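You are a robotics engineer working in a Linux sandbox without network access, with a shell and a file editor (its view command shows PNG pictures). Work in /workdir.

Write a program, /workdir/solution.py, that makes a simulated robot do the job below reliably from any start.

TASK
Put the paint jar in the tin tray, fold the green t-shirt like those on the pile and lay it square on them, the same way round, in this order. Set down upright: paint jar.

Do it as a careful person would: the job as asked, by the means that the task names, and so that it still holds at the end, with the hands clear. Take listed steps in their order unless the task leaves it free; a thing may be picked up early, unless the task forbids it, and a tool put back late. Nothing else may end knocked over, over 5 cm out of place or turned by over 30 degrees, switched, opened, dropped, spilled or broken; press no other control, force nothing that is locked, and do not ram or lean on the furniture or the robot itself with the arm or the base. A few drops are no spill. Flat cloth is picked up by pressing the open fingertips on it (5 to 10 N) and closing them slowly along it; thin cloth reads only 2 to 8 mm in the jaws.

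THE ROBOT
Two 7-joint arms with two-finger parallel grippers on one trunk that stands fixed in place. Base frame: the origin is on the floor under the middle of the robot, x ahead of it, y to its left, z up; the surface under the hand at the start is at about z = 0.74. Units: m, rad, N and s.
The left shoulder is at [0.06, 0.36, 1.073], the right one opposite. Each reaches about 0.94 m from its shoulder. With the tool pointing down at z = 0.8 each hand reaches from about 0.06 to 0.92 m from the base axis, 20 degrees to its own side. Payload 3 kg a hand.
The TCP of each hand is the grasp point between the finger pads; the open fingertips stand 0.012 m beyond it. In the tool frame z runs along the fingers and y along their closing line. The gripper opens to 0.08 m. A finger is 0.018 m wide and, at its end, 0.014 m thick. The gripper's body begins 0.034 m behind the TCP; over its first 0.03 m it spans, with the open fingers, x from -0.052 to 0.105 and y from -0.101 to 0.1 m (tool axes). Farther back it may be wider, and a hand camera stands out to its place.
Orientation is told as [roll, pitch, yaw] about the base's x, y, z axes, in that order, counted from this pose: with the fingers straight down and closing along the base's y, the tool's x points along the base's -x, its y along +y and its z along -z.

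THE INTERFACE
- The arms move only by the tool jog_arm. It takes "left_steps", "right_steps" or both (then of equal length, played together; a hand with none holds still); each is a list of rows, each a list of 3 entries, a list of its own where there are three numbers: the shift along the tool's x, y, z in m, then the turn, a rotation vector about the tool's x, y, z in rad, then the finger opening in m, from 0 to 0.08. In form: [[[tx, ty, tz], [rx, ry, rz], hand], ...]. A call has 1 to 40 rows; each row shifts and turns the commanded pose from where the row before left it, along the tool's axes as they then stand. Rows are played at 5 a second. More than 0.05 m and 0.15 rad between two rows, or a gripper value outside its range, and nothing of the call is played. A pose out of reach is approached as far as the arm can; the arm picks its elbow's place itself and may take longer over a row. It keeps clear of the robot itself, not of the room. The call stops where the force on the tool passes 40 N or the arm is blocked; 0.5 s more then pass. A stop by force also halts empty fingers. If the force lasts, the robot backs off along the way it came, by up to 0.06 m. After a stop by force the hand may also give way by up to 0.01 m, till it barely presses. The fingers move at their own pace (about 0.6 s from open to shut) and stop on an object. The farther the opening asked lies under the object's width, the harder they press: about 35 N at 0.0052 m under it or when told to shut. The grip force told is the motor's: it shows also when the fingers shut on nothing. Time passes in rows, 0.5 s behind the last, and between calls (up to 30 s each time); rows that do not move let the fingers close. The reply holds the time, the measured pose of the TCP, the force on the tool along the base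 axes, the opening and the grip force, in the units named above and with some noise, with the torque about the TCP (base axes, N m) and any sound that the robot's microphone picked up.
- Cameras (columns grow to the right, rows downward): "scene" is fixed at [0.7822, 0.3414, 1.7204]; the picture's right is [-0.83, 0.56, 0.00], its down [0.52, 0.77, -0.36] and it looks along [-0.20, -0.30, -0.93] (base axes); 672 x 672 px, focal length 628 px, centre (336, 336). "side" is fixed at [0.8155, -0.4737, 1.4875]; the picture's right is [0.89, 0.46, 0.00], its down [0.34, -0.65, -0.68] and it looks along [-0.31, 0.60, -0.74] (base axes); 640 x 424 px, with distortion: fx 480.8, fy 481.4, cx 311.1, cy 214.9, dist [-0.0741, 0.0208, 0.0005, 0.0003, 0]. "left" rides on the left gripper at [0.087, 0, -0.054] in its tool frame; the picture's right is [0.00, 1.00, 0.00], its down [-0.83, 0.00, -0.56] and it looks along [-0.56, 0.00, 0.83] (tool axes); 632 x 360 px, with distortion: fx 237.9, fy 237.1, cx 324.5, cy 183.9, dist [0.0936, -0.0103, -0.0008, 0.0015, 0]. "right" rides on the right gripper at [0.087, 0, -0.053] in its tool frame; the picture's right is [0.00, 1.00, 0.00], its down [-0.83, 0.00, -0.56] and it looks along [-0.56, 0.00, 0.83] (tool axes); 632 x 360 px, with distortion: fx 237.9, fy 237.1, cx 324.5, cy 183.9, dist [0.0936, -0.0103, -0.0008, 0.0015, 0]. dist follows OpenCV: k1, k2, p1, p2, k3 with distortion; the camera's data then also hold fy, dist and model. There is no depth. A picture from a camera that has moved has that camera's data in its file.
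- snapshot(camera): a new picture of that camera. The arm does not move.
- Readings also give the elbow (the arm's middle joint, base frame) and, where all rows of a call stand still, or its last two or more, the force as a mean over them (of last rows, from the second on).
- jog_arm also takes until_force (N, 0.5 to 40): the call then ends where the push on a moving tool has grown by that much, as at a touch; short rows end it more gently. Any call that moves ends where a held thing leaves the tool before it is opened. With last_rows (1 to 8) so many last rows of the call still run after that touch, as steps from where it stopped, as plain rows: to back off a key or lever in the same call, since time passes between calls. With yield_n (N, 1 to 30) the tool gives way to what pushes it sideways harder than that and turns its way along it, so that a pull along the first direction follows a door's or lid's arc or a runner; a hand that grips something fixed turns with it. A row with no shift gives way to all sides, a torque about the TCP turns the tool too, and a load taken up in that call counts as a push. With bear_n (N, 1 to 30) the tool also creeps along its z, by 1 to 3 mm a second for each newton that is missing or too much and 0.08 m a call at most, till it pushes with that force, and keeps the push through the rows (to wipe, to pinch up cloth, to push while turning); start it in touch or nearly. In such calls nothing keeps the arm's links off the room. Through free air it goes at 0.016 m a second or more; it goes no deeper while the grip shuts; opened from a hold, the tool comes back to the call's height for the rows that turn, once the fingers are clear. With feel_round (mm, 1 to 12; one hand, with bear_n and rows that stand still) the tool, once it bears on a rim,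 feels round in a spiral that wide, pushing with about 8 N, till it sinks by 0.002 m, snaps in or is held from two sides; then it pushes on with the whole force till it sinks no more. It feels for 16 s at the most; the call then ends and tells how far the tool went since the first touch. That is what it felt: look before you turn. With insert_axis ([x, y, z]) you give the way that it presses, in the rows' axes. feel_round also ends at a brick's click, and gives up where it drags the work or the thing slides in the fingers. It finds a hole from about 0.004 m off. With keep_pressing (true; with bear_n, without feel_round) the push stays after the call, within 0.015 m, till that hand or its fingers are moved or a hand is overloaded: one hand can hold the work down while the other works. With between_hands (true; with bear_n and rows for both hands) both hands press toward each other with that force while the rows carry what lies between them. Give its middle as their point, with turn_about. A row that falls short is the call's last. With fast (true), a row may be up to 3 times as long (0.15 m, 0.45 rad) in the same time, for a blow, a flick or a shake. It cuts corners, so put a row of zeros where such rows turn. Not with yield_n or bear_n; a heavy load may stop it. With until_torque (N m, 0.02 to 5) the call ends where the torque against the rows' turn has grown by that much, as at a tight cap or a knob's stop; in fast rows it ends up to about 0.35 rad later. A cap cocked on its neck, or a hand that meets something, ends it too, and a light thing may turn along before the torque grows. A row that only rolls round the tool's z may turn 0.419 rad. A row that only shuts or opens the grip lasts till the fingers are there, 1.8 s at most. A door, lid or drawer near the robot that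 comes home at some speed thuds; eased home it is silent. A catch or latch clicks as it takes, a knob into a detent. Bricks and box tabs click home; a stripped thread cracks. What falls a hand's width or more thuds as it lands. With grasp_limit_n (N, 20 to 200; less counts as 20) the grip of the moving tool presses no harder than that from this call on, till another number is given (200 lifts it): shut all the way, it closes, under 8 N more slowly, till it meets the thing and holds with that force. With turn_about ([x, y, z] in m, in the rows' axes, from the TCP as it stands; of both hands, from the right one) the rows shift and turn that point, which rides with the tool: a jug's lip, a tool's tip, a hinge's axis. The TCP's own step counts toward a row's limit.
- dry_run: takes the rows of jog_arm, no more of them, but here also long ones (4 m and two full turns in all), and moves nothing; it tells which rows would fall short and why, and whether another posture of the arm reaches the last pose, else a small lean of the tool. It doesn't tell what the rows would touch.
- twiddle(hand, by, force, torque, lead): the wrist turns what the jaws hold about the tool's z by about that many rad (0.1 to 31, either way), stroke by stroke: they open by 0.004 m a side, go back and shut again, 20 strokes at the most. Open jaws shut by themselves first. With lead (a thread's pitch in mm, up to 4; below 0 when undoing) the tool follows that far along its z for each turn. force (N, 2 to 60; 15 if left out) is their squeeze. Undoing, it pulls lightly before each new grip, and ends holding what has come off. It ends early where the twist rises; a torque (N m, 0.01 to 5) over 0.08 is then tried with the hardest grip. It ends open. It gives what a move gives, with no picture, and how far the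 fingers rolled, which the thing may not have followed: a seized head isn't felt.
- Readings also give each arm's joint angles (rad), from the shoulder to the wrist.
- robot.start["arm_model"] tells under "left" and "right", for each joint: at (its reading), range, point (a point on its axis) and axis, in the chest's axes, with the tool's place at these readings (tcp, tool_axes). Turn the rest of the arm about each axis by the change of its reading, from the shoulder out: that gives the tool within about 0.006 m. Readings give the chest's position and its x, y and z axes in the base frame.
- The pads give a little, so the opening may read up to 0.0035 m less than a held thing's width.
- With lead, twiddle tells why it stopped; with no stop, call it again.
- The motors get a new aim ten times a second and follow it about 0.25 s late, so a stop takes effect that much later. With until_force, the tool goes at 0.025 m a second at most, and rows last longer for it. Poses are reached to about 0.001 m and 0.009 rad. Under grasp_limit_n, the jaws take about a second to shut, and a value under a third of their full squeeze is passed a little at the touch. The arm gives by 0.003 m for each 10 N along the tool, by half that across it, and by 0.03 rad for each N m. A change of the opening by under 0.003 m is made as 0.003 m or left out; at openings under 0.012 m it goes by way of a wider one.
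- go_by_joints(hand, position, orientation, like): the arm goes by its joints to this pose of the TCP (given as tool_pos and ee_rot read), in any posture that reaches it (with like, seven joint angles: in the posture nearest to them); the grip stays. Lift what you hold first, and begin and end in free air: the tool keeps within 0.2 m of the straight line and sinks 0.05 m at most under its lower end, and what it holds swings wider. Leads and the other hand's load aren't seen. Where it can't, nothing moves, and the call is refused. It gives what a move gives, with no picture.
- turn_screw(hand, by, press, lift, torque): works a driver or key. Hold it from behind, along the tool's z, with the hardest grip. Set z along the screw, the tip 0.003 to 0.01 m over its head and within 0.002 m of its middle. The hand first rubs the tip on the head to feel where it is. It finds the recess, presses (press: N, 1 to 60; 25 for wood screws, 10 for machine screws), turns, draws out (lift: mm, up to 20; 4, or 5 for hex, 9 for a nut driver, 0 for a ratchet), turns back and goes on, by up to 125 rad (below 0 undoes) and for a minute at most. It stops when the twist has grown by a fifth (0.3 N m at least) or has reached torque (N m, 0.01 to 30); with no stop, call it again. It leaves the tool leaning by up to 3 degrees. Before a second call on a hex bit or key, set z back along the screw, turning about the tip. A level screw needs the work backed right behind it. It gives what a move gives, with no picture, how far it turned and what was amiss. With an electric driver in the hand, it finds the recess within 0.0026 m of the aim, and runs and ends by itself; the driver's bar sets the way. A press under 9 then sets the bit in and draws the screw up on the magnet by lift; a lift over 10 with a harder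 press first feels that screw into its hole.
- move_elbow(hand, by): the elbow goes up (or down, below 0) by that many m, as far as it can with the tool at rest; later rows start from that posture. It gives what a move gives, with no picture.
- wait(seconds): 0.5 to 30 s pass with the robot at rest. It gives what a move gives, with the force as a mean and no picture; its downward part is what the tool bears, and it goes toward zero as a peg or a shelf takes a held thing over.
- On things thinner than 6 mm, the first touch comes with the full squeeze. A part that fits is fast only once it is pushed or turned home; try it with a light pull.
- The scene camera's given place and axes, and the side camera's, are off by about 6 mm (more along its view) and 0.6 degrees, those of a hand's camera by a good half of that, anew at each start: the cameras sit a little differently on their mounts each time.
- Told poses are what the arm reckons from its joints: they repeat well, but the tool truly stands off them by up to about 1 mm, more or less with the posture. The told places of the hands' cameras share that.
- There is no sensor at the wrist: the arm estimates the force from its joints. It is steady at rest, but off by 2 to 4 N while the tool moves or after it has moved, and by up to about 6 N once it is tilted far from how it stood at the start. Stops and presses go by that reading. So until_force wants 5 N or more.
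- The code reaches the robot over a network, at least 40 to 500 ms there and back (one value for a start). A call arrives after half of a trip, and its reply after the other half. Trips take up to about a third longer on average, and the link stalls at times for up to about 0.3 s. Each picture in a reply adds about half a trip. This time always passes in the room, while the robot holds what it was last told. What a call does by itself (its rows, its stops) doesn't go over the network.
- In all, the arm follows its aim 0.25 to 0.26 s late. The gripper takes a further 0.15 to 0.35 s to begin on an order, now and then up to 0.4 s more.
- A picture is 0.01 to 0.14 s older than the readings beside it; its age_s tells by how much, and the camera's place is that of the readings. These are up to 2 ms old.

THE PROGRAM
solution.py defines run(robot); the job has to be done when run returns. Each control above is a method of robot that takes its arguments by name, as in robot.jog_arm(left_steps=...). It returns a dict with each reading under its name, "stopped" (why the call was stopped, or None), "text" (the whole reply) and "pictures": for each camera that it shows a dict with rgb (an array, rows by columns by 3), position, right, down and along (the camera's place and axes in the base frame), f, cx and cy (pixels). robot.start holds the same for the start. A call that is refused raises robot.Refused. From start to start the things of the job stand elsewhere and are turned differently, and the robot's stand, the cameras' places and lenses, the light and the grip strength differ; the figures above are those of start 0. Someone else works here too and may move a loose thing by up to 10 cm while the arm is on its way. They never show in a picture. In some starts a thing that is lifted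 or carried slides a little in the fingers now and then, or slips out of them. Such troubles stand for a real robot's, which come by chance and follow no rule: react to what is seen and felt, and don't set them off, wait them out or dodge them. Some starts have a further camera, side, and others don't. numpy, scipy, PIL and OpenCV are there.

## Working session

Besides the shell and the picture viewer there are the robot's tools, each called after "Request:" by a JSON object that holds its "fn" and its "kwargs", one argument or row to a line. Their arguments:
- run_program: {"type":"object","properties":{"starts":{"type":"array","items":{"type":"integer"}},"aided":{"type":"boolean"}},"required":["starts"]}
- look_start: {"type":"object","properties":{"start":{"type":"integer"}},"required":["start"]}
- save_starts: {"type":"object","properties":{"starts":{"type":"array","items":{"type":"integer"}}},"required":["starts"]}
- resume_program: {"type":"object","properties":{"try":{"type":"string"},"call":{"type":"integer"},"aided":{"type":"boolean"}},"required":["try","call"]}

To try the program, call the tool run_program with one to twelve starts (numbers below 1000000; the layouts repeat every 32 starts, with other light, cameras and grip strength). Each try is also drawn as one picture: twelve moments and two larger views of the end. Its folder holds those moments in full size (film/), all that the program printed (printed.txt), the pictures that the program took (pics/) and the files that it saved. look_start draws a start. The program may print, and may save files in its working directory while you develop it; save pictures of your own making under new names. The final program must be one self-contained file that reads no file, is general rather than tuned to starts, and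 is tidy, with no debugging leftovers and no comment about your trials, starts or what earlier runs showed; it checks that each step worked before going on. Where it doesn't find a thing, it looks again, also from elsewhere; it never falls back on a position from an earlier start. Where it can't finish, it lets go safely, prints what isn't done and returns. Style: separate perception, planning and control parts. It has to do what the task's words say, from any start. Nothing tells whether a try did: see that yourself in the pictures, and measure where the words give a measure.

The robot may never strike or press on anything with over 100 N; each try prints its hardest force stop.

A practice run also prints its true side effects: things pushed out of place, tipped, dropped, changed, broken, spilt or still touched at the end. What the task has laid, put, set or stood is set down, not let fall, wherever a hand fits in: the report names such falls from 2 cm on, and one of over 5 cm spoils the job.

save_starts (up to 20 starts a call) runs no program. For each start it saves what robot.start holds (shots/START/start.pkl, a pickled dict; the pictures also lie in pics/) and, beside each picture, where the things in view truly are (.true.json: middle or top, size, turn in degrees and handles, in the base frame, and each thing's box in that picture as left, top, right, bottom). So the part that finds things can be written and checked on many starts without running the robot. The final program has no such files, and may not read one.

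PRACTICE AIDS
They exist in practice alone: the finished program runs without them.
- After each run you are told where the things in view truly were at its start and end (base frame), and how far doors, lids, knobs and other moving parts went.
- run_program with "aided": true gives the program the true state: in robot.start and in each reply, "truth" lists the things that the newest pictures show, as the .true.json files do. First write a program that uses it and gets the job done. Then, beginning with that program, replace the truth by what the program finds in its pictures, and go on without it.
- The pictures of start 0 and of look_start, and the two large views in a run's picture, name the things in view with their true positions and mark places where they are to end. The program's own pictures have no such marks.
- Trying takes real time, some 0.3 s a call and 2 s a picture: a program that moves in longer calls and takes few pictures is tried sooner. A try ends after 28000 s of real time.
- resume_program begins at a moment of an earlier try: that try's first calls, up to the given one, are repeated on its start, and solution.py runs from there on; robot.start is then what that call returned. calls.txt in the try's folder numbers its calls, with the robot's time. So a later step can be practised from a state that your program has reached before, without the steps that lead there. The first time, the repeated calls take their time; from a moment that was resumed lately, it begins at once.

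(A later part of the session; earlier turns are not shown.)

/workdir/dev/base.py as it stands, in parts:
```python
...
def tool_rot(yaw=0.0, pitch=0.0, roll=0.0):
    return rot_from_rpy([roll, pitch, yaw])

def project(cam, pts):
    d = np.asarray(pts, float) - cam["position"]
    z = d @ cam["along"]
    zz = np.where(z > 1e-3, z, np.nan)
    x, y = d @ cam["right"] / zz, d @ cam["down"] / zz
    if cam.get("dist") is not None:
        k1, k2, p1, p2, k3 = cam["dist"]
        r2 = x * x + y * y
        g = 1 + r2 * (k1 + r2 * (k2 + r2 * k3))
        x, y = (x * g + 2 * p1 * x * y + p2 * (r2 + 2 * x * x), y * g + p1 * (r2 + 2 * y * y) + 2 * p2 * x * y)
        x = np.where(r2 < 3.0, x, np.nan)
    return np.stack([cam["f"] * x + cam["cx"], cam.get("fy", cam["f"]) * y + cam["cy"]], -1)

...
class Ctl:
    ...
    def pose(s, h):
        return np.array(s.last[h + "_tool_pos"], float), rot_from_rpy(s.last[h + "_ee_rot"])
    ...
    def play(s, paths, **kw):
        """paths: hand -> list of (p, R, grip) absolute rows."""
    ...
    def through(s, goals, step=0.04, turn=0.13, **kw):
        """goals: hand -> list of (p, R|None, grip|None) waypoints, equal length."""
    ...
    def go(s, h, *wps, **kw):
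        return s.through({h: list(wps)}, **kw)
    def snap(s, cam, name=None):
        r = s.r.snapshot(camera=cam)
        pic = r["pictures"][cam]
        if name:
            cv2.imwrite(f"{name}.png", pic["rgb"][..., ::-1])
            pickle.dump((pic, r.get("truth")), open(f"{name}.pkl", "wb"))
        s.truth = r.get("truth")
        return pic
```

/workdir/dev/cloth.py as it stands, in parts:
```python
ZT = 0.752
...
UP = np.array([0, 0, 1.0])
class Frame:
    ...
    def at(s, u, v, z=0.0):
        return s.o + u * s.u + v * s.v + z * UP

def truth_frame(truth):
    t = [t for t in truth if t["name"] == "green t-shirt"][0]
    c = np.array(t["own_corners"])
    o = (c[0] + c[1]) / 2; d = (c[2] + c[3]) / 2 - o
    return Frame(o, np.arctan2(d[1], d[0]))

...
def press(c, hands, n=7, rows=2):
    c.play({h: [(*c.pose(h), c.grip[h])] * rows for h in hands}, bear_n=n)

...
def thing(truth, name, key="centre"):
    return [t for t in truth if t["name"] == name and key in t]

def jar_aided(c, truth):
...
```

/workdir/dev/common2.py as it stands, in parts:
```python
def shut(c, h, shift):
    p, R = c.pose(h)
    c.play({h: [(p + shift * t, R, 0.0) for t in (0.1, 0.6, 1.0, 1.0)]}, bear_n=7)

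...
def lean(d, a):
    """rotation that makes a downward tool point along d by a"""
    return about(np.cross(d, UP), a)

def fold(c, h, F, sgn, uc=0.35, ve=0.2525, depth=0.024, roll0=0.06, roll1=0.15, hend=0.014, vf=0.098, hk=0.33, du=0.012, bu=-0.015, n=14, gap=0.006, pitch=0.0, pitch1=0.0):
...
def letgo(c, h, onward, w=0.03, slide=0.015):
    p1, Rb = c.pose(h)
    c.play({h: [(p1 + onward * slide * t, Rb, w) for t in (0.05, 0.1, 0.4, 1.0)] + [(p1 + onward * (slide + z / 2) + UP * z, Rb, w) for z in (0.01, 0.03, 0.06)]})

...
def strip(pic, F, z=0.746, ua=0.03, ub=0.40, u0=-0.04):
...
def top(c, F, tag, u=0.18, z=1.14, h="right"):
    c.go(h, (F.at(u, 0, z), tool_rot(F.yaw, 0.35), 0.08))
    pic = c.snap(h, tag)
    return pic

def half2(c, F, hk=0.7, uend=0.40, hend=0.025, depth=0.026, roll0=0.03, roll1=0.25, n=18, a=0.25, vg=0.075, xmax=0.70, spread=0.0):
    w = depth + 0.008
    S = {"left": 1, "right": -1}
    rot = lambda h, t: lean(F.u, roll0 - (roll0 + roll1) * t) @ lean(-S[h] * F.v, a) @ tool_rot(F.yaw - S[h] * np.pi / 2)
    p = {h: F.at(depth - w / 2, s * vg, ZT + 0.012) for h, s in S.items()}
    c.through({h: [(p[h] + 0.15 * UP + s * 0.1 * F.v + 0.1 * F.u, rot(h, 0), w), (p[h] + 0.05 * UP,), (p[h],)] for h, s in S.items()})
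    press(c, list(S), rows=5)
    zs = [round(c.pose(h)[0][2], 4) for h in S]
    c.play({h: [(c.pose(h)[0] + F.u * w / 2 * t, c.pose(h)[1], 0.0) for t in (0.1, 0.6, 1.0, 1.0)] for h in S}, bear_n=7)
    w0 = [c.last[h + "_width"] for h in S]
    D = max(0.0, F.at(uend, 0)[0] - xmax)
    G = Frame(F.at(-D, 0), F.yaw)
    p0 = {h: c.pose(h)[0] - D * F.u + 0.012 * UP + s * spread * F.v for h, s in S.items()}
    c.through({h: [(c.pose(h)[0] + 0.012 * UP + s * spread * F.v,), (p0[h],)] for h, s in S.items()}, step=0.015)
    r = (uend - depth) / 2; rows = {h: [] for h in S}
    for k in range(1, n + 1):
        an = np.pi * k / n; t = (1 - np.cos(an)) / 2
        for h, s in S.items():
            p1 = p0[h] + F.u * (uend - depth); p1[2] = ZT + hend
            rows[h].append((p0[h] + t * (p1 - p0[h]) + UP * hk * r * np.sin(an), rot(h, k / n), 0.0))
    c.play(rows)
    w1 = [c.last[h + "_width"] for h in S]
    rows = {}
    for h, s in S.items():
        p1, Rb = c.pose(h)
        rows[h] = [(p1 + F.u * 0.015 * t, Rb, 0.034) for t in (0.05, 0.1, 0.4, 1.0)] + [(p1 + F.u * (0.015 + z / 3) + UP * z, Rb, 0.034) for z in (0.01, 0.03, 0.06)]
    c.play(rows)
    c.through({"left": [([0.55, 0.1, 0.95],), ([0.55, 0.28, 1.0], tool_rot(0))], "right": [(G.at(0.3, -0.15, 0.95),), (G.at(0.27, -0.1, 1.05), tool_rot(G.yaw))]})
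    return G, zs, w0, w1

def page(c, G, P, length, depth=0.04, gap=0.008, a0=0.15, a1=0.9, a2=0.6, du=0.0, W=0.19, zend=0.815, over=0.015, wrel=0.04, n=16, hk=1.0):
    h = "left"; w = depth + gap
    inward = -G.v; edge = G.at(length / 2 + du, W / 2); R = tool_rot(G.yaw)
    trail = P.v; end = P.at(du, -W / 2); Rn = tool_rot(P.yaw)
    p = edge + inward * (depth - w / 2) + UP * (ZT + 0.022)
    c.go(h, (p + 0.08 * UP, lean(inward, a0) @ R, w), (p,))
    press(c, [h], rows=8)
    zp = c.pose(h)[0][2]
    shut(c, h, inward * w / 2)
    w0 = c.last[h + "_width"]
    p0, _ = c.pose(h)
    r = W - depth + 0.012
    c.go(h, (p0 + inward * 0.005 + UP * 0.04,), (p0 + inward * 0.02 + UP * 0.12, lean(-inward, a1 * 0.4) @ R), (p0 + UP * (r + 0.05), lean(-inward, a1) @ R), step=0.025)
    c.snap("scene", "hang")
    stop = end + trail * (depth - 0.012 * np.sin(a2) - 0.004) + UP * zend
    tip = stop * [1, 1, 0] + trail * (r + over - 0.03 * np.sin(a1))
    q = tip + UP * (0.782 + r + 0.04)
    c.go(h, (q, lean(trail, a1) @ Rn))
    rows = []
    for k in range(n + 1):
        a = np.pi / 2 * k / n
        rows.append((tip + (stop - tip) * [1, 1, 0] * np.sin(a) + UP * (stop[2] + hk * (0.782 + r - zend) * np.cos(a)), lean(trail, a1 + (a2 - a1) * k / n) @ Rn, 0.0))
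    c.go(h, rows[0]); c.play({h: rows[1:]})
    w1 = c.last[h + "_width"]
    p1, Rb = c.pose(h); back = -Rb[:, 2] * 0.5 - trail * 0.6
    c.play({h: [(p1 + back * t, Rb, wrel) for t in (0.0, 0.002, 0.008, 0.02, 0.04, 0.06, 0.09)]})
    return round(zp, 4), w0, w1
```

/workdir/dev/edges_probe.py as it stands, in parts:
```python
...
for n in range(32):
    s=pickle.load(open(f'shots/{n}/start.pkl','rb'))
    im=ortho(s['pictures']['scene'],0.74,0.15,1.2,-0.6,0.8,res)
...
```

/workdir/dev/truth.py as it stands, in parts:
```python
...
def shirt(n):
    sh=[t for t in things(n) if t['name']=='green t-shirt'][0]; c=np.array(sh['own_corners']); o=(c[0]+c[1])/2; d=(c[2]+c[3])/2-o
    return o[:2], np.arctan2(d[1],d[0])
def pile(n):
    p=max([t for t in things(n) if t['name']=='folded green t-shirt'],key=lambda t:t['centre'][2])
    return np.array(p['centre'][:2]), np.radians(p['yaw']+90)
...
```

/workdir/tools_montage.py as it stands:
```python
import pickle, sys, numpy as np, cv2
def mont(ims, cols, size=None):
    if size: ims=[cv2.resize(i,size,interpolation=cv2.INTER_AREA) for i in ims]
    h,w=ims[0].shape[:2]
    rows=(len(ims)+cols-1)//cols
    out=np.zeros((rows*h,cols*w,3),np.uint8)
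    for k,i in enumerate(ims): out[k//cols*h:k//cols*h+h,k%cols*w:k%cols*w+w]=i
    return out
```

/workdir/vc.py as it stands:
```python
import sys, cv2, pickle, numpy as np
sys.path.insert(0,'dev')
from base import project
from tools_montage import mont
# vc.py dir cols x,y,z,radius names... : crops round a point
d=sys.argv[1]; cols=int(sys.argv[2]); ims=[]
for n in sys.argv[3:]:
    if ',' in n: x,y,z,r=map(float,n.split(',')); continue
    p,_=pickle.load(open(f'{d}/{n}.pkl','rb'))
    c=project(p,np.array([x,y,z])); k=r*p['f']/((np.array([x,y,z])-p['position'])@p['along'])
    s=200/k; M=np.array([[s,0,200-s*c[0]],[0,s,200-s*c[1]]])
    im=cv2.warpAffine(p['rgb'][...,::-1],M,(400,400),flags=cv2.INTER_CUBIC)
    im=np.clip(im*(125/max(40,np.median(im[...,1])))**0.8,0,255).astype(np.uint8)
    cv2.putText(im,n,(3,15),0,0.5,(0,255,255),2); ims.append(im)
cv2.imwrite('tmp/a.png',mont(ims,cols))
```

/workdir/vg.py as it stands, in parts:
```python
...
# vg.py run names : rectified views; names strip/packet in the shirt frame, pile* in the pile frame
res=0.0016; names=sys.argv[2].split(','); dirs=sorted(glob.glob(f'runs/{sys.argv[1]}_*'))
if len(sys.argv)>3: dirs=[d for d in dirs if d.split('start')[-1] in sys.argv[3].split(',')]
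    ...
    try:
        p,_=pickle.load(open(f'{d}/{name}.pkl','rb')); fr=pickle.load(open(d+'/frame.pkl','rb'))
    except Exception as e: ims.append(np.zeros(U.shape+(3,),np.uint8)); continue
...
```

```bash
cd /workdir && python3 vc.py runs/013_start9 4 0.6,-0.1,0.82,0.2 s1 0.57,-0.1,0.9,0.2 s2 c2 0.6,0.38,0.9,0.2 s3 0.5,0.36,0.83,0.2 s4 s5 0.484,0.356,0.8,0.17 s6 pile
```

```text
(no output)
```

View /workdir/tmp/a.png

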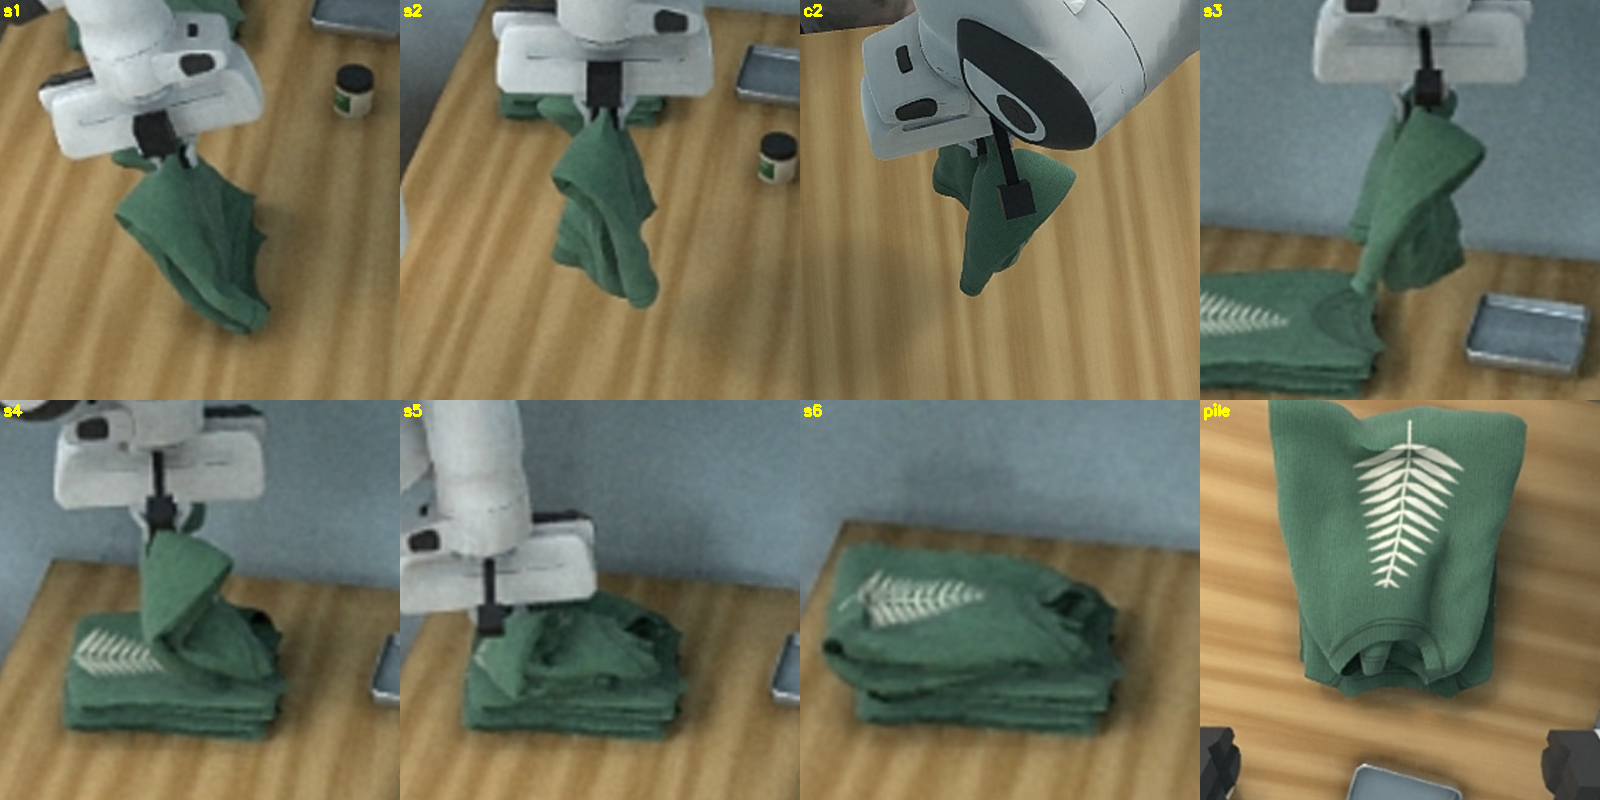

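Request:
{"fn": "save_starts", "kwargs": {
  "starts": [53,85,117,149,181,213,245,277,41,73,105,137]
}}

```text
shots/53: start.pkl, pics/000_scene.true.json, pics/000_right.true.json, pics/000_left.true.json, pics/000_side.true.json
shots/85: start.pkl, pics/000_scene.true.json, pics/000_right.true.json, pics/000_left.true.json, pics/000_side.true.json
shots/117: start.pkl, pics/000_scene.true.json, pics/000_right.true.json, pics/000_left.true.json, pics/000_side.true.json
shots/149: start.pkl, pics/000_scene.true.json, pics/000_right.true.json, pics/000_left.true.json, pics/000_side.true.json
shots/181: start.pkl, pics/000_scene.true.json, pics/000_right.true.json, pics/000_left.true.json, pics/000_side.true.json
shots/213: start.pkl, pics/000_scene.true.json, pics/000_right.true.json, pics/000_left.true.json, pics/000_side.true.json
shots/245: start.pkl, pics/000_scene.true.json, pics/000_right.true.json, pics/000_left.true.json, pics/000_side.true.json
shots/277: start.pkl, pics/000_scene.true.json, pics/000_right.true.json, pics/000_left.true.json, pics/000_side.true.json
shots/41: start.pkl, pics/000_scene.true.json, pics/000_right.true.json, pics/000_left.true.json, pics/000_side.true.json
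shots/73: start.pkl, pics/000_scene.true.json, pics/000_right.true.json, pics/000_left.true.json, pics/000_side.true.json
shots/105: start.pkl, pics/000_scene.true.json, pics/000_right.true.json, pics/000_left.true.json, pics/000_side.true.json
shots/137: start.pkl, pics/000_scene.true.json, pics/000_right.true.json, pics/000_left.true.json, pics/000_side.true.json
```

```bash
cd /workdir && cat > dev/mkids.py <<'E'
import glob, pickle, numpy as np
K={}
for d in glob.glob('/workdir/shots/*'):
    s=pickle.load(open(d+'/start.pkl','rb'))
    K[int(d.split('/')[-1])]=[round(float(x),4) for x in list(s['pictures']['scene']['position'])+list(s['left_tool_pos'])]
open('/workdir/dev/ids.py','w').write('\nIDS = '+repr(K)+'''
def start_id(robot):
    k = np.array(list(robot.start["pictures"]["scene"]["position"]) + list(robot.start["left_tool_pos"]))
    return min(IDS, key=lambda n: np.abs(k - IDS[n]).sum())
''')
import sys; sys.path.insert(0,'/workdir/dev'); import truth as T
for n in sys.argv[1:]: print(n,K[int(n)],T.shirt(n),T.pile(n))
E
python3 dev/mkids.py 21 53 85 9 41
python3 - <<'E'
s=open('/workdir/dev/common2.py').read()
a=s.index('def half2('); b=s.index('def page(')
new='''def half2(c, F, d=1, hk=0.6, uend=0.40, hend=0.028, depth=0.026, roll0=0.03, roll1=0.25, n=18, a=0.25, vg=0.072, xmax=0.68, u0=0.0):
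    w = depth + 0.008; U = d * F.u
    S = {"left": 1, "right": -1}
    rot = lambda h, t: lean(U, roll0 - (roll0 + roll1) * t) @ lean(-S[h] * F.v, a) @ tool_rot(F.yaw - S[h] * np.pi / 2)
    p = {h: F.at(u0 + d * (depth - w / 2), s * vg, ZT + 0.012) for h, s in S.items()}
    c.through({h: [(p[h] + 0.12 * UP + s * 0.08 * F.v + 0.1 * U, rot(h, 0), w), (p[h] + 0.03 * UP,), (p[h],)] for h, s in S.items()})
    press(c, list(S), rows=5)
    c.play({h: [(c.pose(h)[0] + U * w / 2 * t, c.pose(h)[1], 0.0) for t in (0.1, 0.6, 1.0, 1.0)] for h in S}, bear_n=7)
    w0 = [c.last[h + "_width"] for h in S]
    D = max(0.0, F.at(uend, 0)[0] - xmax) if d > 0 else 0.0
    G = Frame(F.at(-D, 0), F.yaw)
    p0 = {h: c.pose(h)[0] - D * F.u + 0.012 * UP for h, s in S.items()}
    c.through({h: [(c.pose(h)[0] + 0.012 * UP,), (p0[h],)] for h, s in S.items()}, step=0.015)
    span = abs(uend - u0) - depth; rows = {h: [] for h in S}
    for k in range(1, n + 1):
        an = np.pi * k / n; t = (1 - np.cos(an)) / 2
        for h, s in S.items():
            p1 = p0[h] + U * span; p1[2] = ZT + hend
            rows[h].append((p0[h] + t * (p1 - p0[h]) + UP * hk * span / 2 * np.sin(an), rot(h, k / n), 0.0))
    c.play(rows)
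    rows = {}
    for h, s in S.items():
        p1, Rb = c.pose(h)
        rows[h] = [(p1 + U * 0.015 * t, Rb, 0.034) for t in (0.05, 0.1, 0.4, 1.0)] + [(p1 + U * (0.015 + z / 3) + UP * z, Rb, 0.034) for z in (0.01, 0.03, 0.06)]
    c.play(rows)
    c.through({"left": [([0.55, 0.1, 0.95],), ([0.55, 0.25, 1.0], tool_rot(0))], "right": [(G.at(0.3, -0.15, 0.95),), (G.at(0.27, -0.1, 1.05), tool_rot(G.yaw))]})
    return G, w0

def hangcarry(c, G, P, L, d=1, depth=0.035, a0=0.15, a1=1.0, a2=0.15, over=0.02, hk=1.0, zend=0.812, early=0.0, fix=0.025):
    """G: origin at the fold edge's middle, u into the packet; d: +1 if u points away from the robot"""
    h = "left"; w = depth + 0.008
    yaw = G.yaw if d > 0 else G.yaw - np.pi
    R = tool_rot(yaw - np.pi / 2); Rn = tool_rot(P.yaw + np.pi / 2)
    p = G.at(depth - w / 2, 0, ZT + 0.022)
    c.go(h, (p + 0.08 * UP, lean(G.u, a0) @ R, w), (p,))
    press(c, [h], rows=6)
    shut(c, h, G.u * w / 2)
    w0 = c.last["left_width"]
    p0, _ = c.pose(h)
    c.go(h, (p0 + UP * 0.04,), (p0 + UP * 0.12 + G.u * 0.01,), (p0 + UP * 0.25 + [-0.02, 0.03, 0], lean([1, 0, 0], early) @ R), step=0.03)
    r = L - depth + 0.012
    stop = P.at(-0.1145 + depth + fix - 0.005, 0, zend)
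    tip = stop * [1, 1, 0] + P.u * (r + over - 0.04 * np.sin(a1))
    q = tip + UP * (0.782 + r + 0.06)
    c.go(h, ((c.pose(h)[0] + q) / 2, lean(P.u, a1 / 3) @ tool_rot((yaw + P.yaw) / 2)), (q, lean(P.u, a1) @ Rn))
    c.snap("side", "s3")
    rows = []; n = 16
    for k in range(n + 1):
        a = np.pi / 2 * k / n
        rows.append((tip + (stop - tip) * [1, 1, 0] * np.sin(a) + UP * (stop[2] + hk * (0.782 + r - stop[2]) * np.cos(a)), lean(P.u, a1 + (a2 - a1) * np.sin(a)) @ Rn, 0.0))
    c.go(h, rows[0]); c.play({h: rows[1:]})
    letgo(c, h, -P.u, w=0.04, slide=0.02)
    return w0

def spread(c, P, u, w0=0.03, force=5):
    h = "left"; R = tool_rot(P.yaw)
    c.go(h, (P.at(u, 0, 0.87), R, w0), (P.at(u, 0, 0.812),))
    press(c, [h], n=force, rows=5)
    p, _ = c.pose(h)
    c.play({h: [(p, R, 0.08)] * 1})
    c.go(h, (p + UP * 0.06,))
    return p[2]

'''
open('/workdir/dev/common2.py','w').write(s[:a]+new+s[b:])
E
cat > dev/e12.py <<'E'

VAR = {53: (1, dict(a1=0.0)), 85: (1, dict(a1=0.6)), 117: (1, dict(a1=1.0)), 149: (1, dict(a1=1.3)), 181: (1, dict(a1=1.0, depth=0.022)), 213: (1, dict(a1=1.0, depth=0.05)),
       245: (1, dict(a1=1.0, over=0.05, hk=0.75)), 277: (0, dict(depth=0.045, a0=0.0, a1=0.9, a2=0.5)),
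       41: (-1, dict(a1=0.0)), 73: (-1, dict(a1=0.8)), 105: (-1, dict(a1=0.8, over=0.05, hk=0.75)), 137: (1, dict(a1=0.8, over=0.04))}
def run(robot):
    c = Ctl(robot); truth = robot.start["truth"]
    F = truth_frame(truth); d, v = VAR[start_id(robot)]
    t = max(thing(truth, "folded green t-shirt"), key=lambda t: t["centre"][2])
    P = Frame(t["centre"], np.radians(t["yaw"] + 90))
    jar_aided(c, truth)
    ws = [fold(c, "right", F, sgn, du=0.014) for sgn in (-1, 1)]
    G, wh, wt, ln = strip(top(c, F, "strip"), F)
    if d >= 0:
        G, wsh = half2(c, G)
        H, wh, wt, ln = strip(top(c, G, "packet", u=0.27, z=1.08), G, z=0.752, ua=0.26, ub=0.40, u0=0.1)
    else:
        G, wsh = half2(c, G, d=-1, u0=ln, uend=0.02, depth=0.035)
        H, wh, wt, ln = strip(top(c, G, "packet", u=0.1, z=1.08), G, z=0.752, ua=0.04, ub=0.18, u0=-0.04)
        H = Frame(H.at(ln, 0), H.yaw + np.pi); G = Frame(G.at(-0.2, 0), G.yaw)
    pickle.dump((G.o, G.yaw, P.o, P.yaw), open("frame.pkl", "wb"))
    print(d, v, wsh, "packet w %.3f %.3f len %.3f" % (wh, wt, ln))
    c.go("right", ([0.45, -0.55, 1.1], tool_rot(-0.3)))
    print(hangcarry(c, H, P, ln, d=d, **v) if d else page(c, H, P, ln, **v))
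    top(c, P, "pile", u=0.0, z=1.05, h="left"); c.snap("side", "s6")
    print(spread(c, P, 0.06))
    top(c, P, "pile2", u=0.0, z=1.05, h="left")
E
cat dev/base.py dev/cloth.py dev/ids.py dev/common2.py dev/e12.py > solution.py; python3 -c "import solution"
```

```text
21 [0.5969, 0.4073, 1.6834, 0.4646, 0.2674, 1.0537] (array([ 0.377, -0.182]), np.float64(0.06214851538140288)) (array([0.512, 0.299]), np.float64(0.15707963267948966))
53 [0.7164, 0.0801, 1.7435, 0.5533, 0.3399, 0.9996] (array([ 0.377, -0.182]), np.float64(0.06223835344283187)) (array([0.512, 0.299]), np.float64(0.15707963267948966))
85 [0.8181, 0.1044, 2.0858, 0.4882, 0.2717, 1.0297] (array([ 0.377, -0.182]), np.float64(0.06214851538140288)) (array([0.512, 0.299]), np.float64(0.15707963267948966))
9 [0.5867, 0.3141, 1.7541, 0.5067, 0.3066, 0.973] (array([ 0.329, -0.143]), np.float64(0.13331532821459544)) (array([0.484, 0.356]), np.float64(0.19198621771937624))
41 [0.717, 0.1752, 1.7437, 0.4883, 0.2934, 1.0393] (array([ 0.3285, -0.143 ]), np.float64(0.13312356007297002)) (array([0.484, 0.356]), np.float64(0.19198621771937624))
```

Request:
{"fn": "run_program", "kwargs": {
  "starts": [53,85,117,149,181,213,245,277,41,73,105,137],
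  "aided": true
}}

```text
start 53: the program ran to its end; ended at 99 s after 44 calls; force stops 0; side effects: none; picture: runs/015_start53/film.png
truly, at the start (base frame, m): paint jar middle [0.758, 0.176, 0.764], turned 106.0 degrees; tin tray top [0.853, 0.301, 0.744], turned -98.0 degrees; green t-shirt middle [0.608, -0.168, 0.742], its own corners (two of the hem, then the upper outer ends) [[0.387, -0.348, 0.742], [0.367, -0.016, 0.742], [0.706, 0.091, 0.743], [0.738, -0.412, 0.743]], the middle of its top edge [0.81, -0.155, 0.742], 100% lying open; folded green t-shirt middle [0.512, 0.299, 0.771], turned -81.0 degrees; folded green t-shirt middle [0.514, 0.297, 0.75], turned -83.0 degrees; tin tray middle [0.853, 0.301, 0.75], turned -98.0 degrees
truly, at the end (base frame, m): paint jar middle [0.852, 0.302, 0.768], turned 106.0 degrees; tin tray top [0.853, 0.301, 0.744], turned -98.0 degrees; green t-shirt middle [0.52, 0.305, 0.796], its own corners (two of the hem, then the upper outer ends) [[0.608, 0.412, 0.768], [0.628, 0.231, 0.795], [0.54, 0.35, 0.798], [0.553, 0.275, 0.79]], the middle of its top edge [0.62, 0.322, 0.787], 27% lying open; folded green t-shirt middle [0.512, 0.299, 0.771], turned -81.0 degrees; folded green t-shirt middle [0.514, 0.297, 0.75], turned -83.0 degrees
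1 {'a1': 0.0} [0.0033, 0.0042] packet w 0.186 0.189 len 0.214
0.0055
0.8067

start 85: the program ran to its end; ended at 103 s after 44 calls; force stops 0; side effects: none; picture: runs/015_start85/film.png
truly, at the start (base frame, m): paint jar middle [0.758, 0.176, 0.764], turned 106.0 degrees; tin tray top [0.853, 0.301, 0.744], turned -98.0 degrees; green t-shirt middle [0.608, -0.168, 0.742], its own corners (two of the hem, then the upper outer ends) [[0.387, -0.348, 0.742], [0.367, -0.016, 0.742], [0.706, 0.091, 0.743], [0.739, -0.412, 0.743]], the middle of its top edge [0.811, -0.155, 0.742], 100% lying open; folded green t-shirt middle [0.512, 0.299, 0.771], turned -81.0 degrees; folded green t-shirt middle [0.514, 0.297, 0.75], turned -83.0 degrees
truly, at the end (base frame, m): paint jar middle [0.853, 0.301, 0.768], turned 106.0 degrees; tin tray top [0.853, 0.301, 0.744], turned -98.0 degrees; green t-shirt middle [0.518, 0.298, 0.799], its own corners (two of the hem, then the upper outer ends) [[0.637, 0.355, 0.774], [0.623, 0.243, 0.792], [0.539, 0.325, 0.813], [0.544, 0.271, 0.792]], the middle of its top edge [0.61, 0.333, 0.785], 24% lying open; folded green t-shirt middle [0.512, 0.299, 0.771], turned -81.0 degrees; folded green t-shirt middle [0.514, 0.297, 0.75], turned -83.0 degrees
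1 {'a1': 0.6} [0.0037, 0.0035] packet w 0.189 0.191 len 0.220
0.0055
STOP 95.2 stopped in row 7 (left hand): the arm was blocked (forearm on something outside); the comm [[0.5705, 0.3065, 0.8632]]
STOP 97.6 stopped in row 5 (left hand): the arm was blocked (forearm on something outside); the comm [[0.5721, 0.306, 0.8581]]
STOP 100.6 stopped in row 2 (left hand): the arm was blocked; the commanded pose is now the measured  [[0.5713, 0.3026, 0.8601]]
0.8581

start 117: the program ran to its end; ended at 97 s after 44 calls; force stops 1, the hardest at 40 N; side effects: none; picture: runs/015_start117/film.png
truly, at the start (base frame, m): paint jar middle [0.758, 0.176, 0.764], turned 106.0 degrees; tin tray top [0.853, 0.301, 0.744], turned -98.0 degrees; green t-shirt middle [0.608, -0.168, 0.742], its own corners (two of the hem, then the upper outer ends) [[0.387, -0.348, 0.742], [0.367, -0.016, 0.742], [0.706, 0.091, 0.743], [0.738, -0.412, 0.743]], the middle of its top edge [0.81, -0.155, 0.742], 100% lying open; folded green t-shirt middle [0.512, 0.299, 0.771], turned -81.0 degrees; folded green t-shirt middle [0.514, 0.297, 0.75], turned -83.0 degrees; tin tray middle [0.853, 0.301, 0.75], turned -98.0 degrees
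truly, at the end (base frame, m): paint jar middle [0.742, 0.265, 0.764], turned 111.0 degrees; tin tray top [0.853, 0.301, 0.744], turned -98.0 degrees; green t-shirt middle [0.558, 0.303, 0.802], its own corners (two of the hem, then the upper outer ends) [[0.591, 0.331, 0.783], [0.606, 0.283, 0.783], [0.627, 0.332, 0.761], [0.637, 0.3, 0.772]], the middle of its top edge [0.642, 0.341, 0.77], 22% lying open; folded green t-shirt middle [0.512, 0.299, 0.771], turned -81.0 degrees; folded green t-shirt middle [0.514, 0.297, 0.75], turned -83.0 degrees
STOP 2.5 stopped in row 9 (left hand): the force on the tool passed its limit at 40 N (the readings [[0.7585, 0.1747, 0.7997]]
1 {'a1': 1.0} [0.0042, 0.0042] packet w 0.188 0.186 len 0.218
0.0042
STOP 90.8 stopped in row 7 (left hand): the arm was blocked; the commanded pose is now the measured  [[0.5692, 0.3093, 0.8761]]
STOP 94.0 stopped in row 1 (left hand): the arm was blocked (forearm on something outside); the comm [[0.5696, 0.3082, 0.8727]]
0.8732

start 149: the program ran to its end; ended at 102 s after 44 calls; force stops 0; side effects: none; picture: runs/015_start149/film.png
truly, at the start (base frame, m): paint jar middle [0.758, 0.176, 0.764], turned 106.0 degrees; tin tray top [0.853, 0.301, 0.744], turned -98.0 degrees; green t-shirt middle [0.608, -0.168, 0.742], its own corners (two of the hem, then the upper outer ends) [[0.387, -0.348, 0.742], [0.367, -0.016, 0.742], [0.706, 0.091, 0.743], [0.738, -0.412, 0.743]], the middle of its top edge [0.81, -0.155, 0.742], 100% lying open; folded green t-shirt middle [0.512, 0.299, 0.771], turned -81.0 degrees; folded green t-shirt middle [0.514, 0.297, 0.75], turned -83.0 degrees; tin tray middle [0.853, 0.301, 0.75], turned -98.0 degrees
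truly, at the end (base frame, m): paint jar middle [0.853, 0.3, 0.768], turned 106.0 degrees; tin tray top [0.853, 0.301, 0.744], turned -98.0 degrees; green t-shirt middle [0.561, 0.295, 0.796], its own corners (two of the hem, then the upper outer ends) [[0.612, 0.297, 0.783], [0.633, 0.263, 0.763], [0.682, 0.245, 0.741], [0.628, 0.287, 0.787]], the middle of its top edge [0.644, 0.315, 0.769], 26% lying open; folded green t-shirt middle [0.512, 0.299, 0.771], turned -81.0 degrees; folded green t-shirt middle [0.514, 0.297, 0.75], turned -83.0 degrees
1 {'a1': 1.3} [0.0036, 0.0042] packet w 0.194 0.195 len 0.221
0.0039
0.8116

start 181: the program ran to its end; ended at 100 s after 44 calls; force stops 0; side effects: none; picture: runs/015_start181/film.png
truly, at the start (base frame, m): paint jar middle [0.758, 0.176, 0.764], turned 106.0 degrees; tin tray top [0.853, 0.301, 0.744], turned -98.0 degrees; green t-shirt middle [0.608, -0.168, 0.742], its own corners (two of the hem, then the upper outer ends) [[0.387, -0.348, 0.742], [0.367, -0.016, 0.742], [0.706, 0.091, 0.743], [0.738, -0.412, 0.743]], the middle of its top edge [0.81, -0.155, 0.742], 100% lying open; folded green t-shirt middle [0.512, 0.299, 0.771], turned -81.0 degrees; folded green t-shirt middle [0.514, 0.297, 0.75], turned -83.0 degrees
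truly, at the end (base frame, m): paint jar middle [0.853, 0.301, 0.768], turned 106.0 degrees; tin tray top [0.853, 0.301, 0.744], turned -98.0 degrees; green t-shirt middle [0.546, 0.304, 0.799], its own corners (two of the hem, then the upper outer ends) [[0.605, 0.315, 0.783], [0.606, 0.281, 0.783], [0.621, 0.344, 0.778], [0.625, 0.292, 0.786]], the middle of its top edge [0.641, 0.3, 0.786], 24% lying open; folded green t-shirt middle [0.512, 0.299, 0.771], turned -81.0 degrees; folded green t-shirt middle [0.514, 0.297, 0.75], turned -83.0 degrees
1 {'a1': 1.0, 'depth': 0.022} [0.0046, 0.0036] packet w 0.184 0.184 len 0.215
0.0061
0.811

start 213: the program ran to its end; ended at 118 s after 44 calls; force stops 0; side effects: none; picture: runs/015_start213/film.png
truly, at the start (base frame, m): paint jar middle [0.758, 0.176, 0.764], turned 106.0 degrees; tin tray top [0.853, 0.301, 0.744], turned -98.0 degrees; green t-shirt middle [0.608, -0.168, 0.742], its own corners (two of the hem, then the upper outer ends) [[0.387, -0.348, 0.742], [0.367, -0.016, 0.742], [0.706, 0.091, 0.743], [0.738, -0.412, 0.743]], the middle of its top edge [0.81, -0.155, 0.742], 100% lying open; folded green t-shirt middle [0.512, 0.299, 0.771], turned -81.0 degrees; folded green t-shirt middle [0.514, 0.297, 0.75], turned -83.0 degrees; tin tray middle [0.853, 0.301, 0.75], turned -98.0 degrees
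truly, at the end (base frame, m): paint jar middle [0.854, 0.3, 0.768], turned 106.0 degrees; tin tray top [0.853, 0.301, 0.744], turned -98.0 degrees; green t-shirt middle [0.521, 0.297, 0.799], its own corners (two of the hem, then the upper outer ends) [[0.62, 0.369, 0.781], [0.612, 0.28, 0.797], [0.538, 0.343, 0.807], [0.556, 0.262, 0.795]], the middle of its top edge [0.63, 0.308, 0.772], 25% lying open; folded green t-shirt middle [0.512, 0.299, 0.771], turned -81.0 degrees; folded green t-shirt middle [0.514, 0.297, 0.75], turned -83.0 degrees
1 {'a1': 1.0, 'depth': 0.05} [0.0026, 0.0041] packet w 0.190 0.193 len 0.221
0.0072
STOP 110.5 stopped in row 7 (left hand): the arm was blocked; the commanded pose is now the measured  [[0.5681, 0.3088, 0.8821]]
0.873

start 245: the program ran to its end; ended at 107 s after 44 calls; force stops 0; side effects: none; picture: runs/015_start245/film.png
truly, at the start (base frame, m): paint jar middle [0.758, 0.176, 0.764], turned 106.0 degrees; tin tray top [0.853, 0.301, 0.744], turned -98.0 degrees; green t-shirt middle [0.608, -0.168, 0.742], its own corners (two of the hem, then the upper outer ends) [[0.387, -0.348, 0.742], [0.367, -0.016, 0.742], [0.706, 0.091, 0.743], [0.738, -0.412, 0.743]], the middle of its top edge [0.81, -0.155, 0.742], 100% lying open; folded green t-shirt middle [0.512, 0.299, 0.771], turned -81.0 degrees; folded green t-shirt middle [0.514, 0.297, 0.75], turned -83.0 degrees; tin tray middle [0.853, 0.301, 0.75], turned -98.0 degrees
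truly, at the end (base frame, m): paint jar middle [0.853, 0.3, 0.768], turned 106.0 degrees; tin tray top [0.853, 0.301, 0.744], turned -98.0 degrees; green t-shirt middle [0.543, 0.295, 0.803], its own corners (two of the hem, then the upper outer ends) [[0.619, 0.348, 0.781], [0.633, 0.251, 0.78], [0.587, 0.345, 0.806], [0.592, 0.284, 0.8]], the middle of its top edge [0.635, 0.291, 0.811], 23% lying open; folded green t-shirt middle [0.512, 0.299, 0.771], turned -81.0 degrees; folded green t-shirt middle [0.514, 0.297, 0.75], turned -83.0 degrees
1 {'a1': 1.0, 'over': 0.05, 'hk': 0.75} [0.0046, 0.004] packet w 0.188 0.185 len 0.217
0.0046
STOP 100.8 stopped in row 7 (left hand): the arm was blocked; the commanded pose is now the measured  [[0.5706, 0.3085, 0.8637]]
STOP 104.4 stopped in row 1 (left hand): the arm was blocked (forearm on something outside); the comm [[0.5708, 0.3065, 0.8575]]
0.8581

start 277: the program ran to its end; ended at 93 s after 44 calls; force stops 0; side effects: none; picture: runs/015_start277/film.png
truly, at the start (base frame, m): paint jar middle [0.758, 0.176, 0.764], turned 106.0 degrees; tin tray top [0.853, 0.301, 0.744], turned -98.0 degrees; green t-shirt middle [0.608, -0.168, 0.742], its own corners (two of the hem, then the upper outer ends) [[0.387, -0.348, 0.742], [0.367, -0.016, 0.742], [0.706, 0.091, 0.743], [0.738, -0.412, 0.743]], the middle of its top edge [0.81, -0.155, 0.742], 100% lying open; folded green t-shirt middle [0.512, 0.299, 0.771], turned -81.0 degrees; folded green t-shirt middle [0.514, 0.297, 0.75], turned -83.0 degrees; tin tray middle [0.853, 0.301, 0.75], turned -98.0 degrees
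truly, at the end (base frame, m): paint jar middle [0.852, 0.301, 0.768], turned 106.0 degrees; tin tray top [0.853, 0.301, 0.744], turned -98.0 degrees; green t-shirt middle [0.507, 0.311, 0.8], its own corners (two of the hem, then the upper outer ends) [[0.604, 0.382, 0.784], [0.615, 0.242, 0.785], [0.512, 0.355, 0.807], [0.537, 0.348, 0.802]], the middle of its top edge [0.609, 0.338, 0.783], 26% lying open; folded green t-shirt middle [0.512, 0.299, 0.771], turned -81.0 degrees; folded green t-shirt middle [0.514, 0.297, 0.75], turned -83.0 degrees
0 {'depth': 0.045, 'a0': 0.0, 'a1': 0.9, 'a2': 0.5} [0.0038, 0.0027] packet w 0.191 0.191 len 0.217
SHORT left 72.2 [ 0.6081 -0.1373  0.8871] [ 0.6087 -0.1199  0.9678] [0.796, 1.267, 0.072, 0.478, -0.34, 1.723, 0.871]
(np.float64(0.7615), 0.0073, 0.0067)
0.8062

start 41: the program ran to its end; ended at 118 s after 44 calls; force stops 0; side effects: none; picture: runs/015_start41/film.png
truly, at the start (base frame, m): paint jar middle [0.743, 0.203, 0.764], turned -86.0 degrees; tin tray top [0.742, 0.406, 0.744], turned -95.0 degrees; green t-shirt middle [0.558, -0.112, 0.742], its own corners (two of the hem, then the upper outer ends) [[0.35, -0.308, 0.742], [0.307, 0.022, 0.742], [0.639, 0.153, 0.743], [0.705, -0.347, 0.743]], the middle of its top edge [0.759, -0.086, 0.742], 100% lying open; folded green t-shirt middle [0.484, 0.356, 0.771], turned -79.0 degrees; folded green t-shirt middle [0.487, 0.354, 0.75], turned -82.0 degrees; tin tray middle [0.742, 0.406, 0.75], turned -95.0 degrees
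truly, at the end (base frame, m): paint jar middle [0.742, 0.406, 0.768], turned -86.0 degrees; tin tray top [0.742, 0.406, 0.744], turned -95.0 degrees; green t-shirt middle [0.571, 0.358, 0.78], its own corners (two of the hem, then the upper outer ends) [[0.709, 0.319, 0.764], [0.66, 0.3, 0.746], [0.694, 0.339, 0.765], [0.53, 0.337, 0.791]], the middle of its top edge [0.495, 0.271, 0.783], 30% lying open; folded green t-shirt middle [0.484, 0.356, 0.771], turned -79.0 degrees; folded green t-shirt middle [0.487, 0.354, 0.75], turned -82.0 degrees; tin tray middle [0.742, 0.406, 0.75], turned -95.0 degrees
-1 {'a1': 0.0} [0.0018, 0.0] packet w 0.212 0.193 len 0.237
0.005
0.8052

start 73: the program ran to its end; ended at 101 s after 44 calls; force stops 0; side effects: none; picture: runs/015_start73/film.png
truly, at the start (base frame, m): paint jar middle [0.743, 0.203, 0.764], turned -86.0 degrees; tin tray top [0.742, 0.406, 0.744], turned -95.0 degrees; green t-shirt middle [0.558, -0.112, 0.742], its own corners (two of the hem, then the upper outer ends) [[0.35, -0.308, 0.742], [0.307, 0.022, 0.742], [0.639, 0.153, 0.743], [0.705, -0.347, 0.743]], the middle of its top edge [0.759, -0.086, 0.742], 100% lying open; folded green t-shirt middle [0.484, 0.356, 0.771], turned -79.0 degrees; folded green t-shirt middle [0.487, 0.354, 0.75], turned -82.0 degrees; tin tray middle [0.742, 0.406, 0.75], turned -95.0 degrees
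truly, at the end (base frame, m): paint jar middle [0.83, 0.206, 0.764], turned -87.0 degrees; tin tray top [0.742, 0.406, 0.744], turned -95.0 degrees; green t-shirt middle [0.577, 0.339, 0.784], its own corners (two of the hem, then the upper outer ends) [[0.737, 0.312, 0.758], [0.65, 0.241, 0.746], [0.662, 0.354, 0.766], [0.546, 0.301, 0.799]], the middle of its top edge [0.513, 0.288, 0.783], 26% lying open; folded green t-shirt middle [0.484, 0.356, 0.771], turned -79.0 degrees; folded green t-shirt middle [0.487, 0.354, 0.75], turned -82.0 degrees; tin tray middle [0.742, 0.406, 0.75], turned -95.0 degrees
-1 {'a1': 0.8} [0.0014, 0.0] packet w 0.199 0.192 len 0.239
0.0024
0.8096

start 105: the program ran to its end; ended at 103 s after 44 calls; force stops 0; side effects: none; picture: runs/015_start105/film.png
truly, at the start (base frame, m): paint jar middle [0.743, 0.203, 0.764], turned -86.0 degrees; tin tray top [0.742, 0.406, 0.744], turned -95.0 degrees; green t-shirt middle [0.558, -0.112, 0.742], its own corners (two of the hem, then the upper outer ends) [[0.351, -0.308, 0.742], [0.307, 0.022, 0.742], [0.639, 0.153, 0.743], [0.705, -0.347, 0.743]], the middle of its top edge [0.759, -0.085, 0.742], 100% lying open; folded green t-shirt middle [0.484, 0.356, 0.771], turned -79.0 degrees; folded green t-shirt middle [0.486, 0.354, 0.75], turned -82.0 degrees; tin tray middle [0.742, 0.406, 0.75], turned -95.0 degrees
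truly, at the end (base frame, m): paint jar middle [0.743, 0.406, 0.768], turned -86.0 degrees; tin tray top [0.742, 0.406, 0.744], turned -95.0 degrees; green t-shirt middle [0.568, -0.113, 0.747], its own corners (two of the hem, then the upper outer ends) [[0.361, -0.231, 0.749], [0.336, -0.063, 0.748], [0.684, -0.135, 0.756], [0.677, -0.059, 0.751]], the middle of its top edge [0.762, -0.084, 0.742], 56% lying open; folded green t-shirt middle [0.484, 0.356, 0.771], turned -79.0 degrees; folded green t-shirt middle [0.486, 0.354, 0.75], turned -82.0 degrees; tin tray middle [0.742, 0.406, 0.75], turned -95.0 degrees
-1 {'a1': 0.8, 'over': 0.05, 'hk': 0.75} [0.0, 0.0016] packet w 0.191 0.191 len 0.431
SHORT left 69.6 [ 0.7341 -0.0453  0.8691] [ 0.75563384 -0.07988476  0.774     ] [0.487, 1.285, 0.098, 0.503, 0.007, 1.456, -0.731]
0.0
0.8092

start 137: the program ran to its end; ended at 98 s after 44 calls; force stops 0; side effects: none; picture: runs/015_start137/film.png
truly, at the start (base frame, m): paint jar middle [0.743, 0.203, 0.764], turned -86.0 degrees; tin tray top [0.742, 0.406, 0.744], turned -95.0 degrees; green t-shirt middle [0.558, -0.112, 0.742], its own corners (two of the hem, then the upper outer ends) [[0.35, -0.308, 0.742], [0.307, 0.022, 0.742], [0.639, 0.153, 0.743], [0.705, -0.347, 0.743]], the middle of its top edge [0.759, -0.086, 0.742], 100% lying open; folded green t-shirt middle [0.484, 0.356, 0.771], turned -79.0 degrees; folded green t-shirt middle [0.487, 0.354, 0.75], turned -82.0 degrees; tin tray middle [0.742, 0.406, 0.75], turned -95.0 degrees
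truly, at the end (base frame, m): paint jar middle [0.742, 0.407, 0.768], turned -86.0 degrees; tin tray top [0.742, 0.406, 0.744], turned -95.0 degrees; green t-shirt middle [0.492, 0.354, 0.797], its own corners (two of the hem, then the upper outer ends) [[0.578, 0.464, 0.797], [0.607, 0.32, 0.791], [0.518, 0.392, 0.788], [0.538, 0.312, 0.805]], the middle of its top edge [0.598, 0.341, 0.799], 27% lying open; folded green t-shirt middle [0.484, 0.356, 0.771], turned -79.0 degrees; folded green t-shirt middle [0.487, 0.354, 0.75], turned -82.0 degrees; tin tray middle [0.742, 0.406, 0.75], turned -95.0 degrees
1 {'a1': 0.8, 'over': 0.04} [0.0043, 0.0035] packet w 0.189 0.189 len 0.218
0.0063
0.8098
```

```bash
cd /workdir && cat > vh.py <<'E'
import sys, cv2, pickle, numpy as np, glob
sys.path.insert(0,'dev')
from base import project
# vh.py run names [starts] : one column a start, one row a picture name; six columns a block
names=sys.argv[2].split(','); dirs=sorted(glob.glob(f'runs/{sys.argv[1]}_*'),key=lambda d:int(d.split('start')[-1]))
if len(sys.argv)>3: dirs=[d for d in dirs if d.split('start')[-1] in sys.argv[3].split(',')]
N=250; cols=[]
for d in dirs:
  col=[]
  for name in names:
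    try:
        p,_=pickle.load(open(f'{d}/{name}.pkl','rb')); fr=pickle.load(open(d+'/frame.pkl','rb'))
    except Exception as e: col.append(np.zeros((N,N,3),np.uint8)); continue
    pile=name.startswith('pile')
    if name[0]=='s' and name[1].isdigit():
        o,yaw=fr[2:4]; q=np.array([o[0],o[1],0.79]); r=0.17
        if name=='s3': q=q+[0.06,0,0.13]; r=0.2
        c=project(p,q); s=N/2/(r*p['f']/((q-p['position'])@p['along']))
        im=cv2.warpAffine(p['rgb'][...,::-1],np.array([[s,0,N/2-s*c[0]],[0,s,N/2-s*c[1]]]),(N,N),flags=cv2.INTER_CUBIC)
    else:
        uc,r,z=(0,0.16,0.797) if pile else (0.22,0.26,0.748) if name.startswith('strip') else (0.32,0.16,0.752)
        U,V=np.meshgrid(np.linspace(uc+r,uc-r,N),np.linspace(r,-r,N),indexing='ij')
        o,yaw=fr[2:4] if pile else fr[:2]
        P=np.stack([o[0]+U*np.cos(yaw)-V*np.sin(yaw),o[1]+U*np.sin(yaw)+V*np.cos(yaw),0*U+z],-1)
        uv=np.nan_to_num(project(p,P),nan=-9).astype(np.float32)
        im=np.ascontiguousarray(cv2.remap(p['rgb'],uv[...,0],uv[...,1],cv2.INTER_CUBIC)[...,::-1])
    im=np.clip(im*(130/max(30,np.median(im[...,1])))**0.8,0,255).astype(np.uint8)
    if pile:
        for v in (-0.095,0.095): im[::6,int((r-v)/(2*r)*N)]=(0,0,255)
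        for u in (-0.1145,0.1145): im[int((r-u)/(2*r)*N),::6]=(0,0,255)
    cv2.putText(im,d.split('start')[-1]+' '+name,(3,15),0,0.45,(0,255,255),1); col.append(im)
  cols.append(np.vstack(col))
k=6 if len(cols)>6 else len(cols)
while len(cols)%k: cols.append(0*cols[0])
cv2.imwrite('tmp/a.png',np.vstack([np.hstack(cols[i:i+k]) for i in range(0,len(cols),k)]))
E
python3 vh.py 014 s3,pile,pile2
```

```text
Traceback (most recent call last):
  File "/workdir/vh.py", line 34, in <module>
    while len(cols)%k: cols.append(0*cols[0])
          ~~~~~~~~~^~
ZeroDivisionError: integer modulo by zero
```

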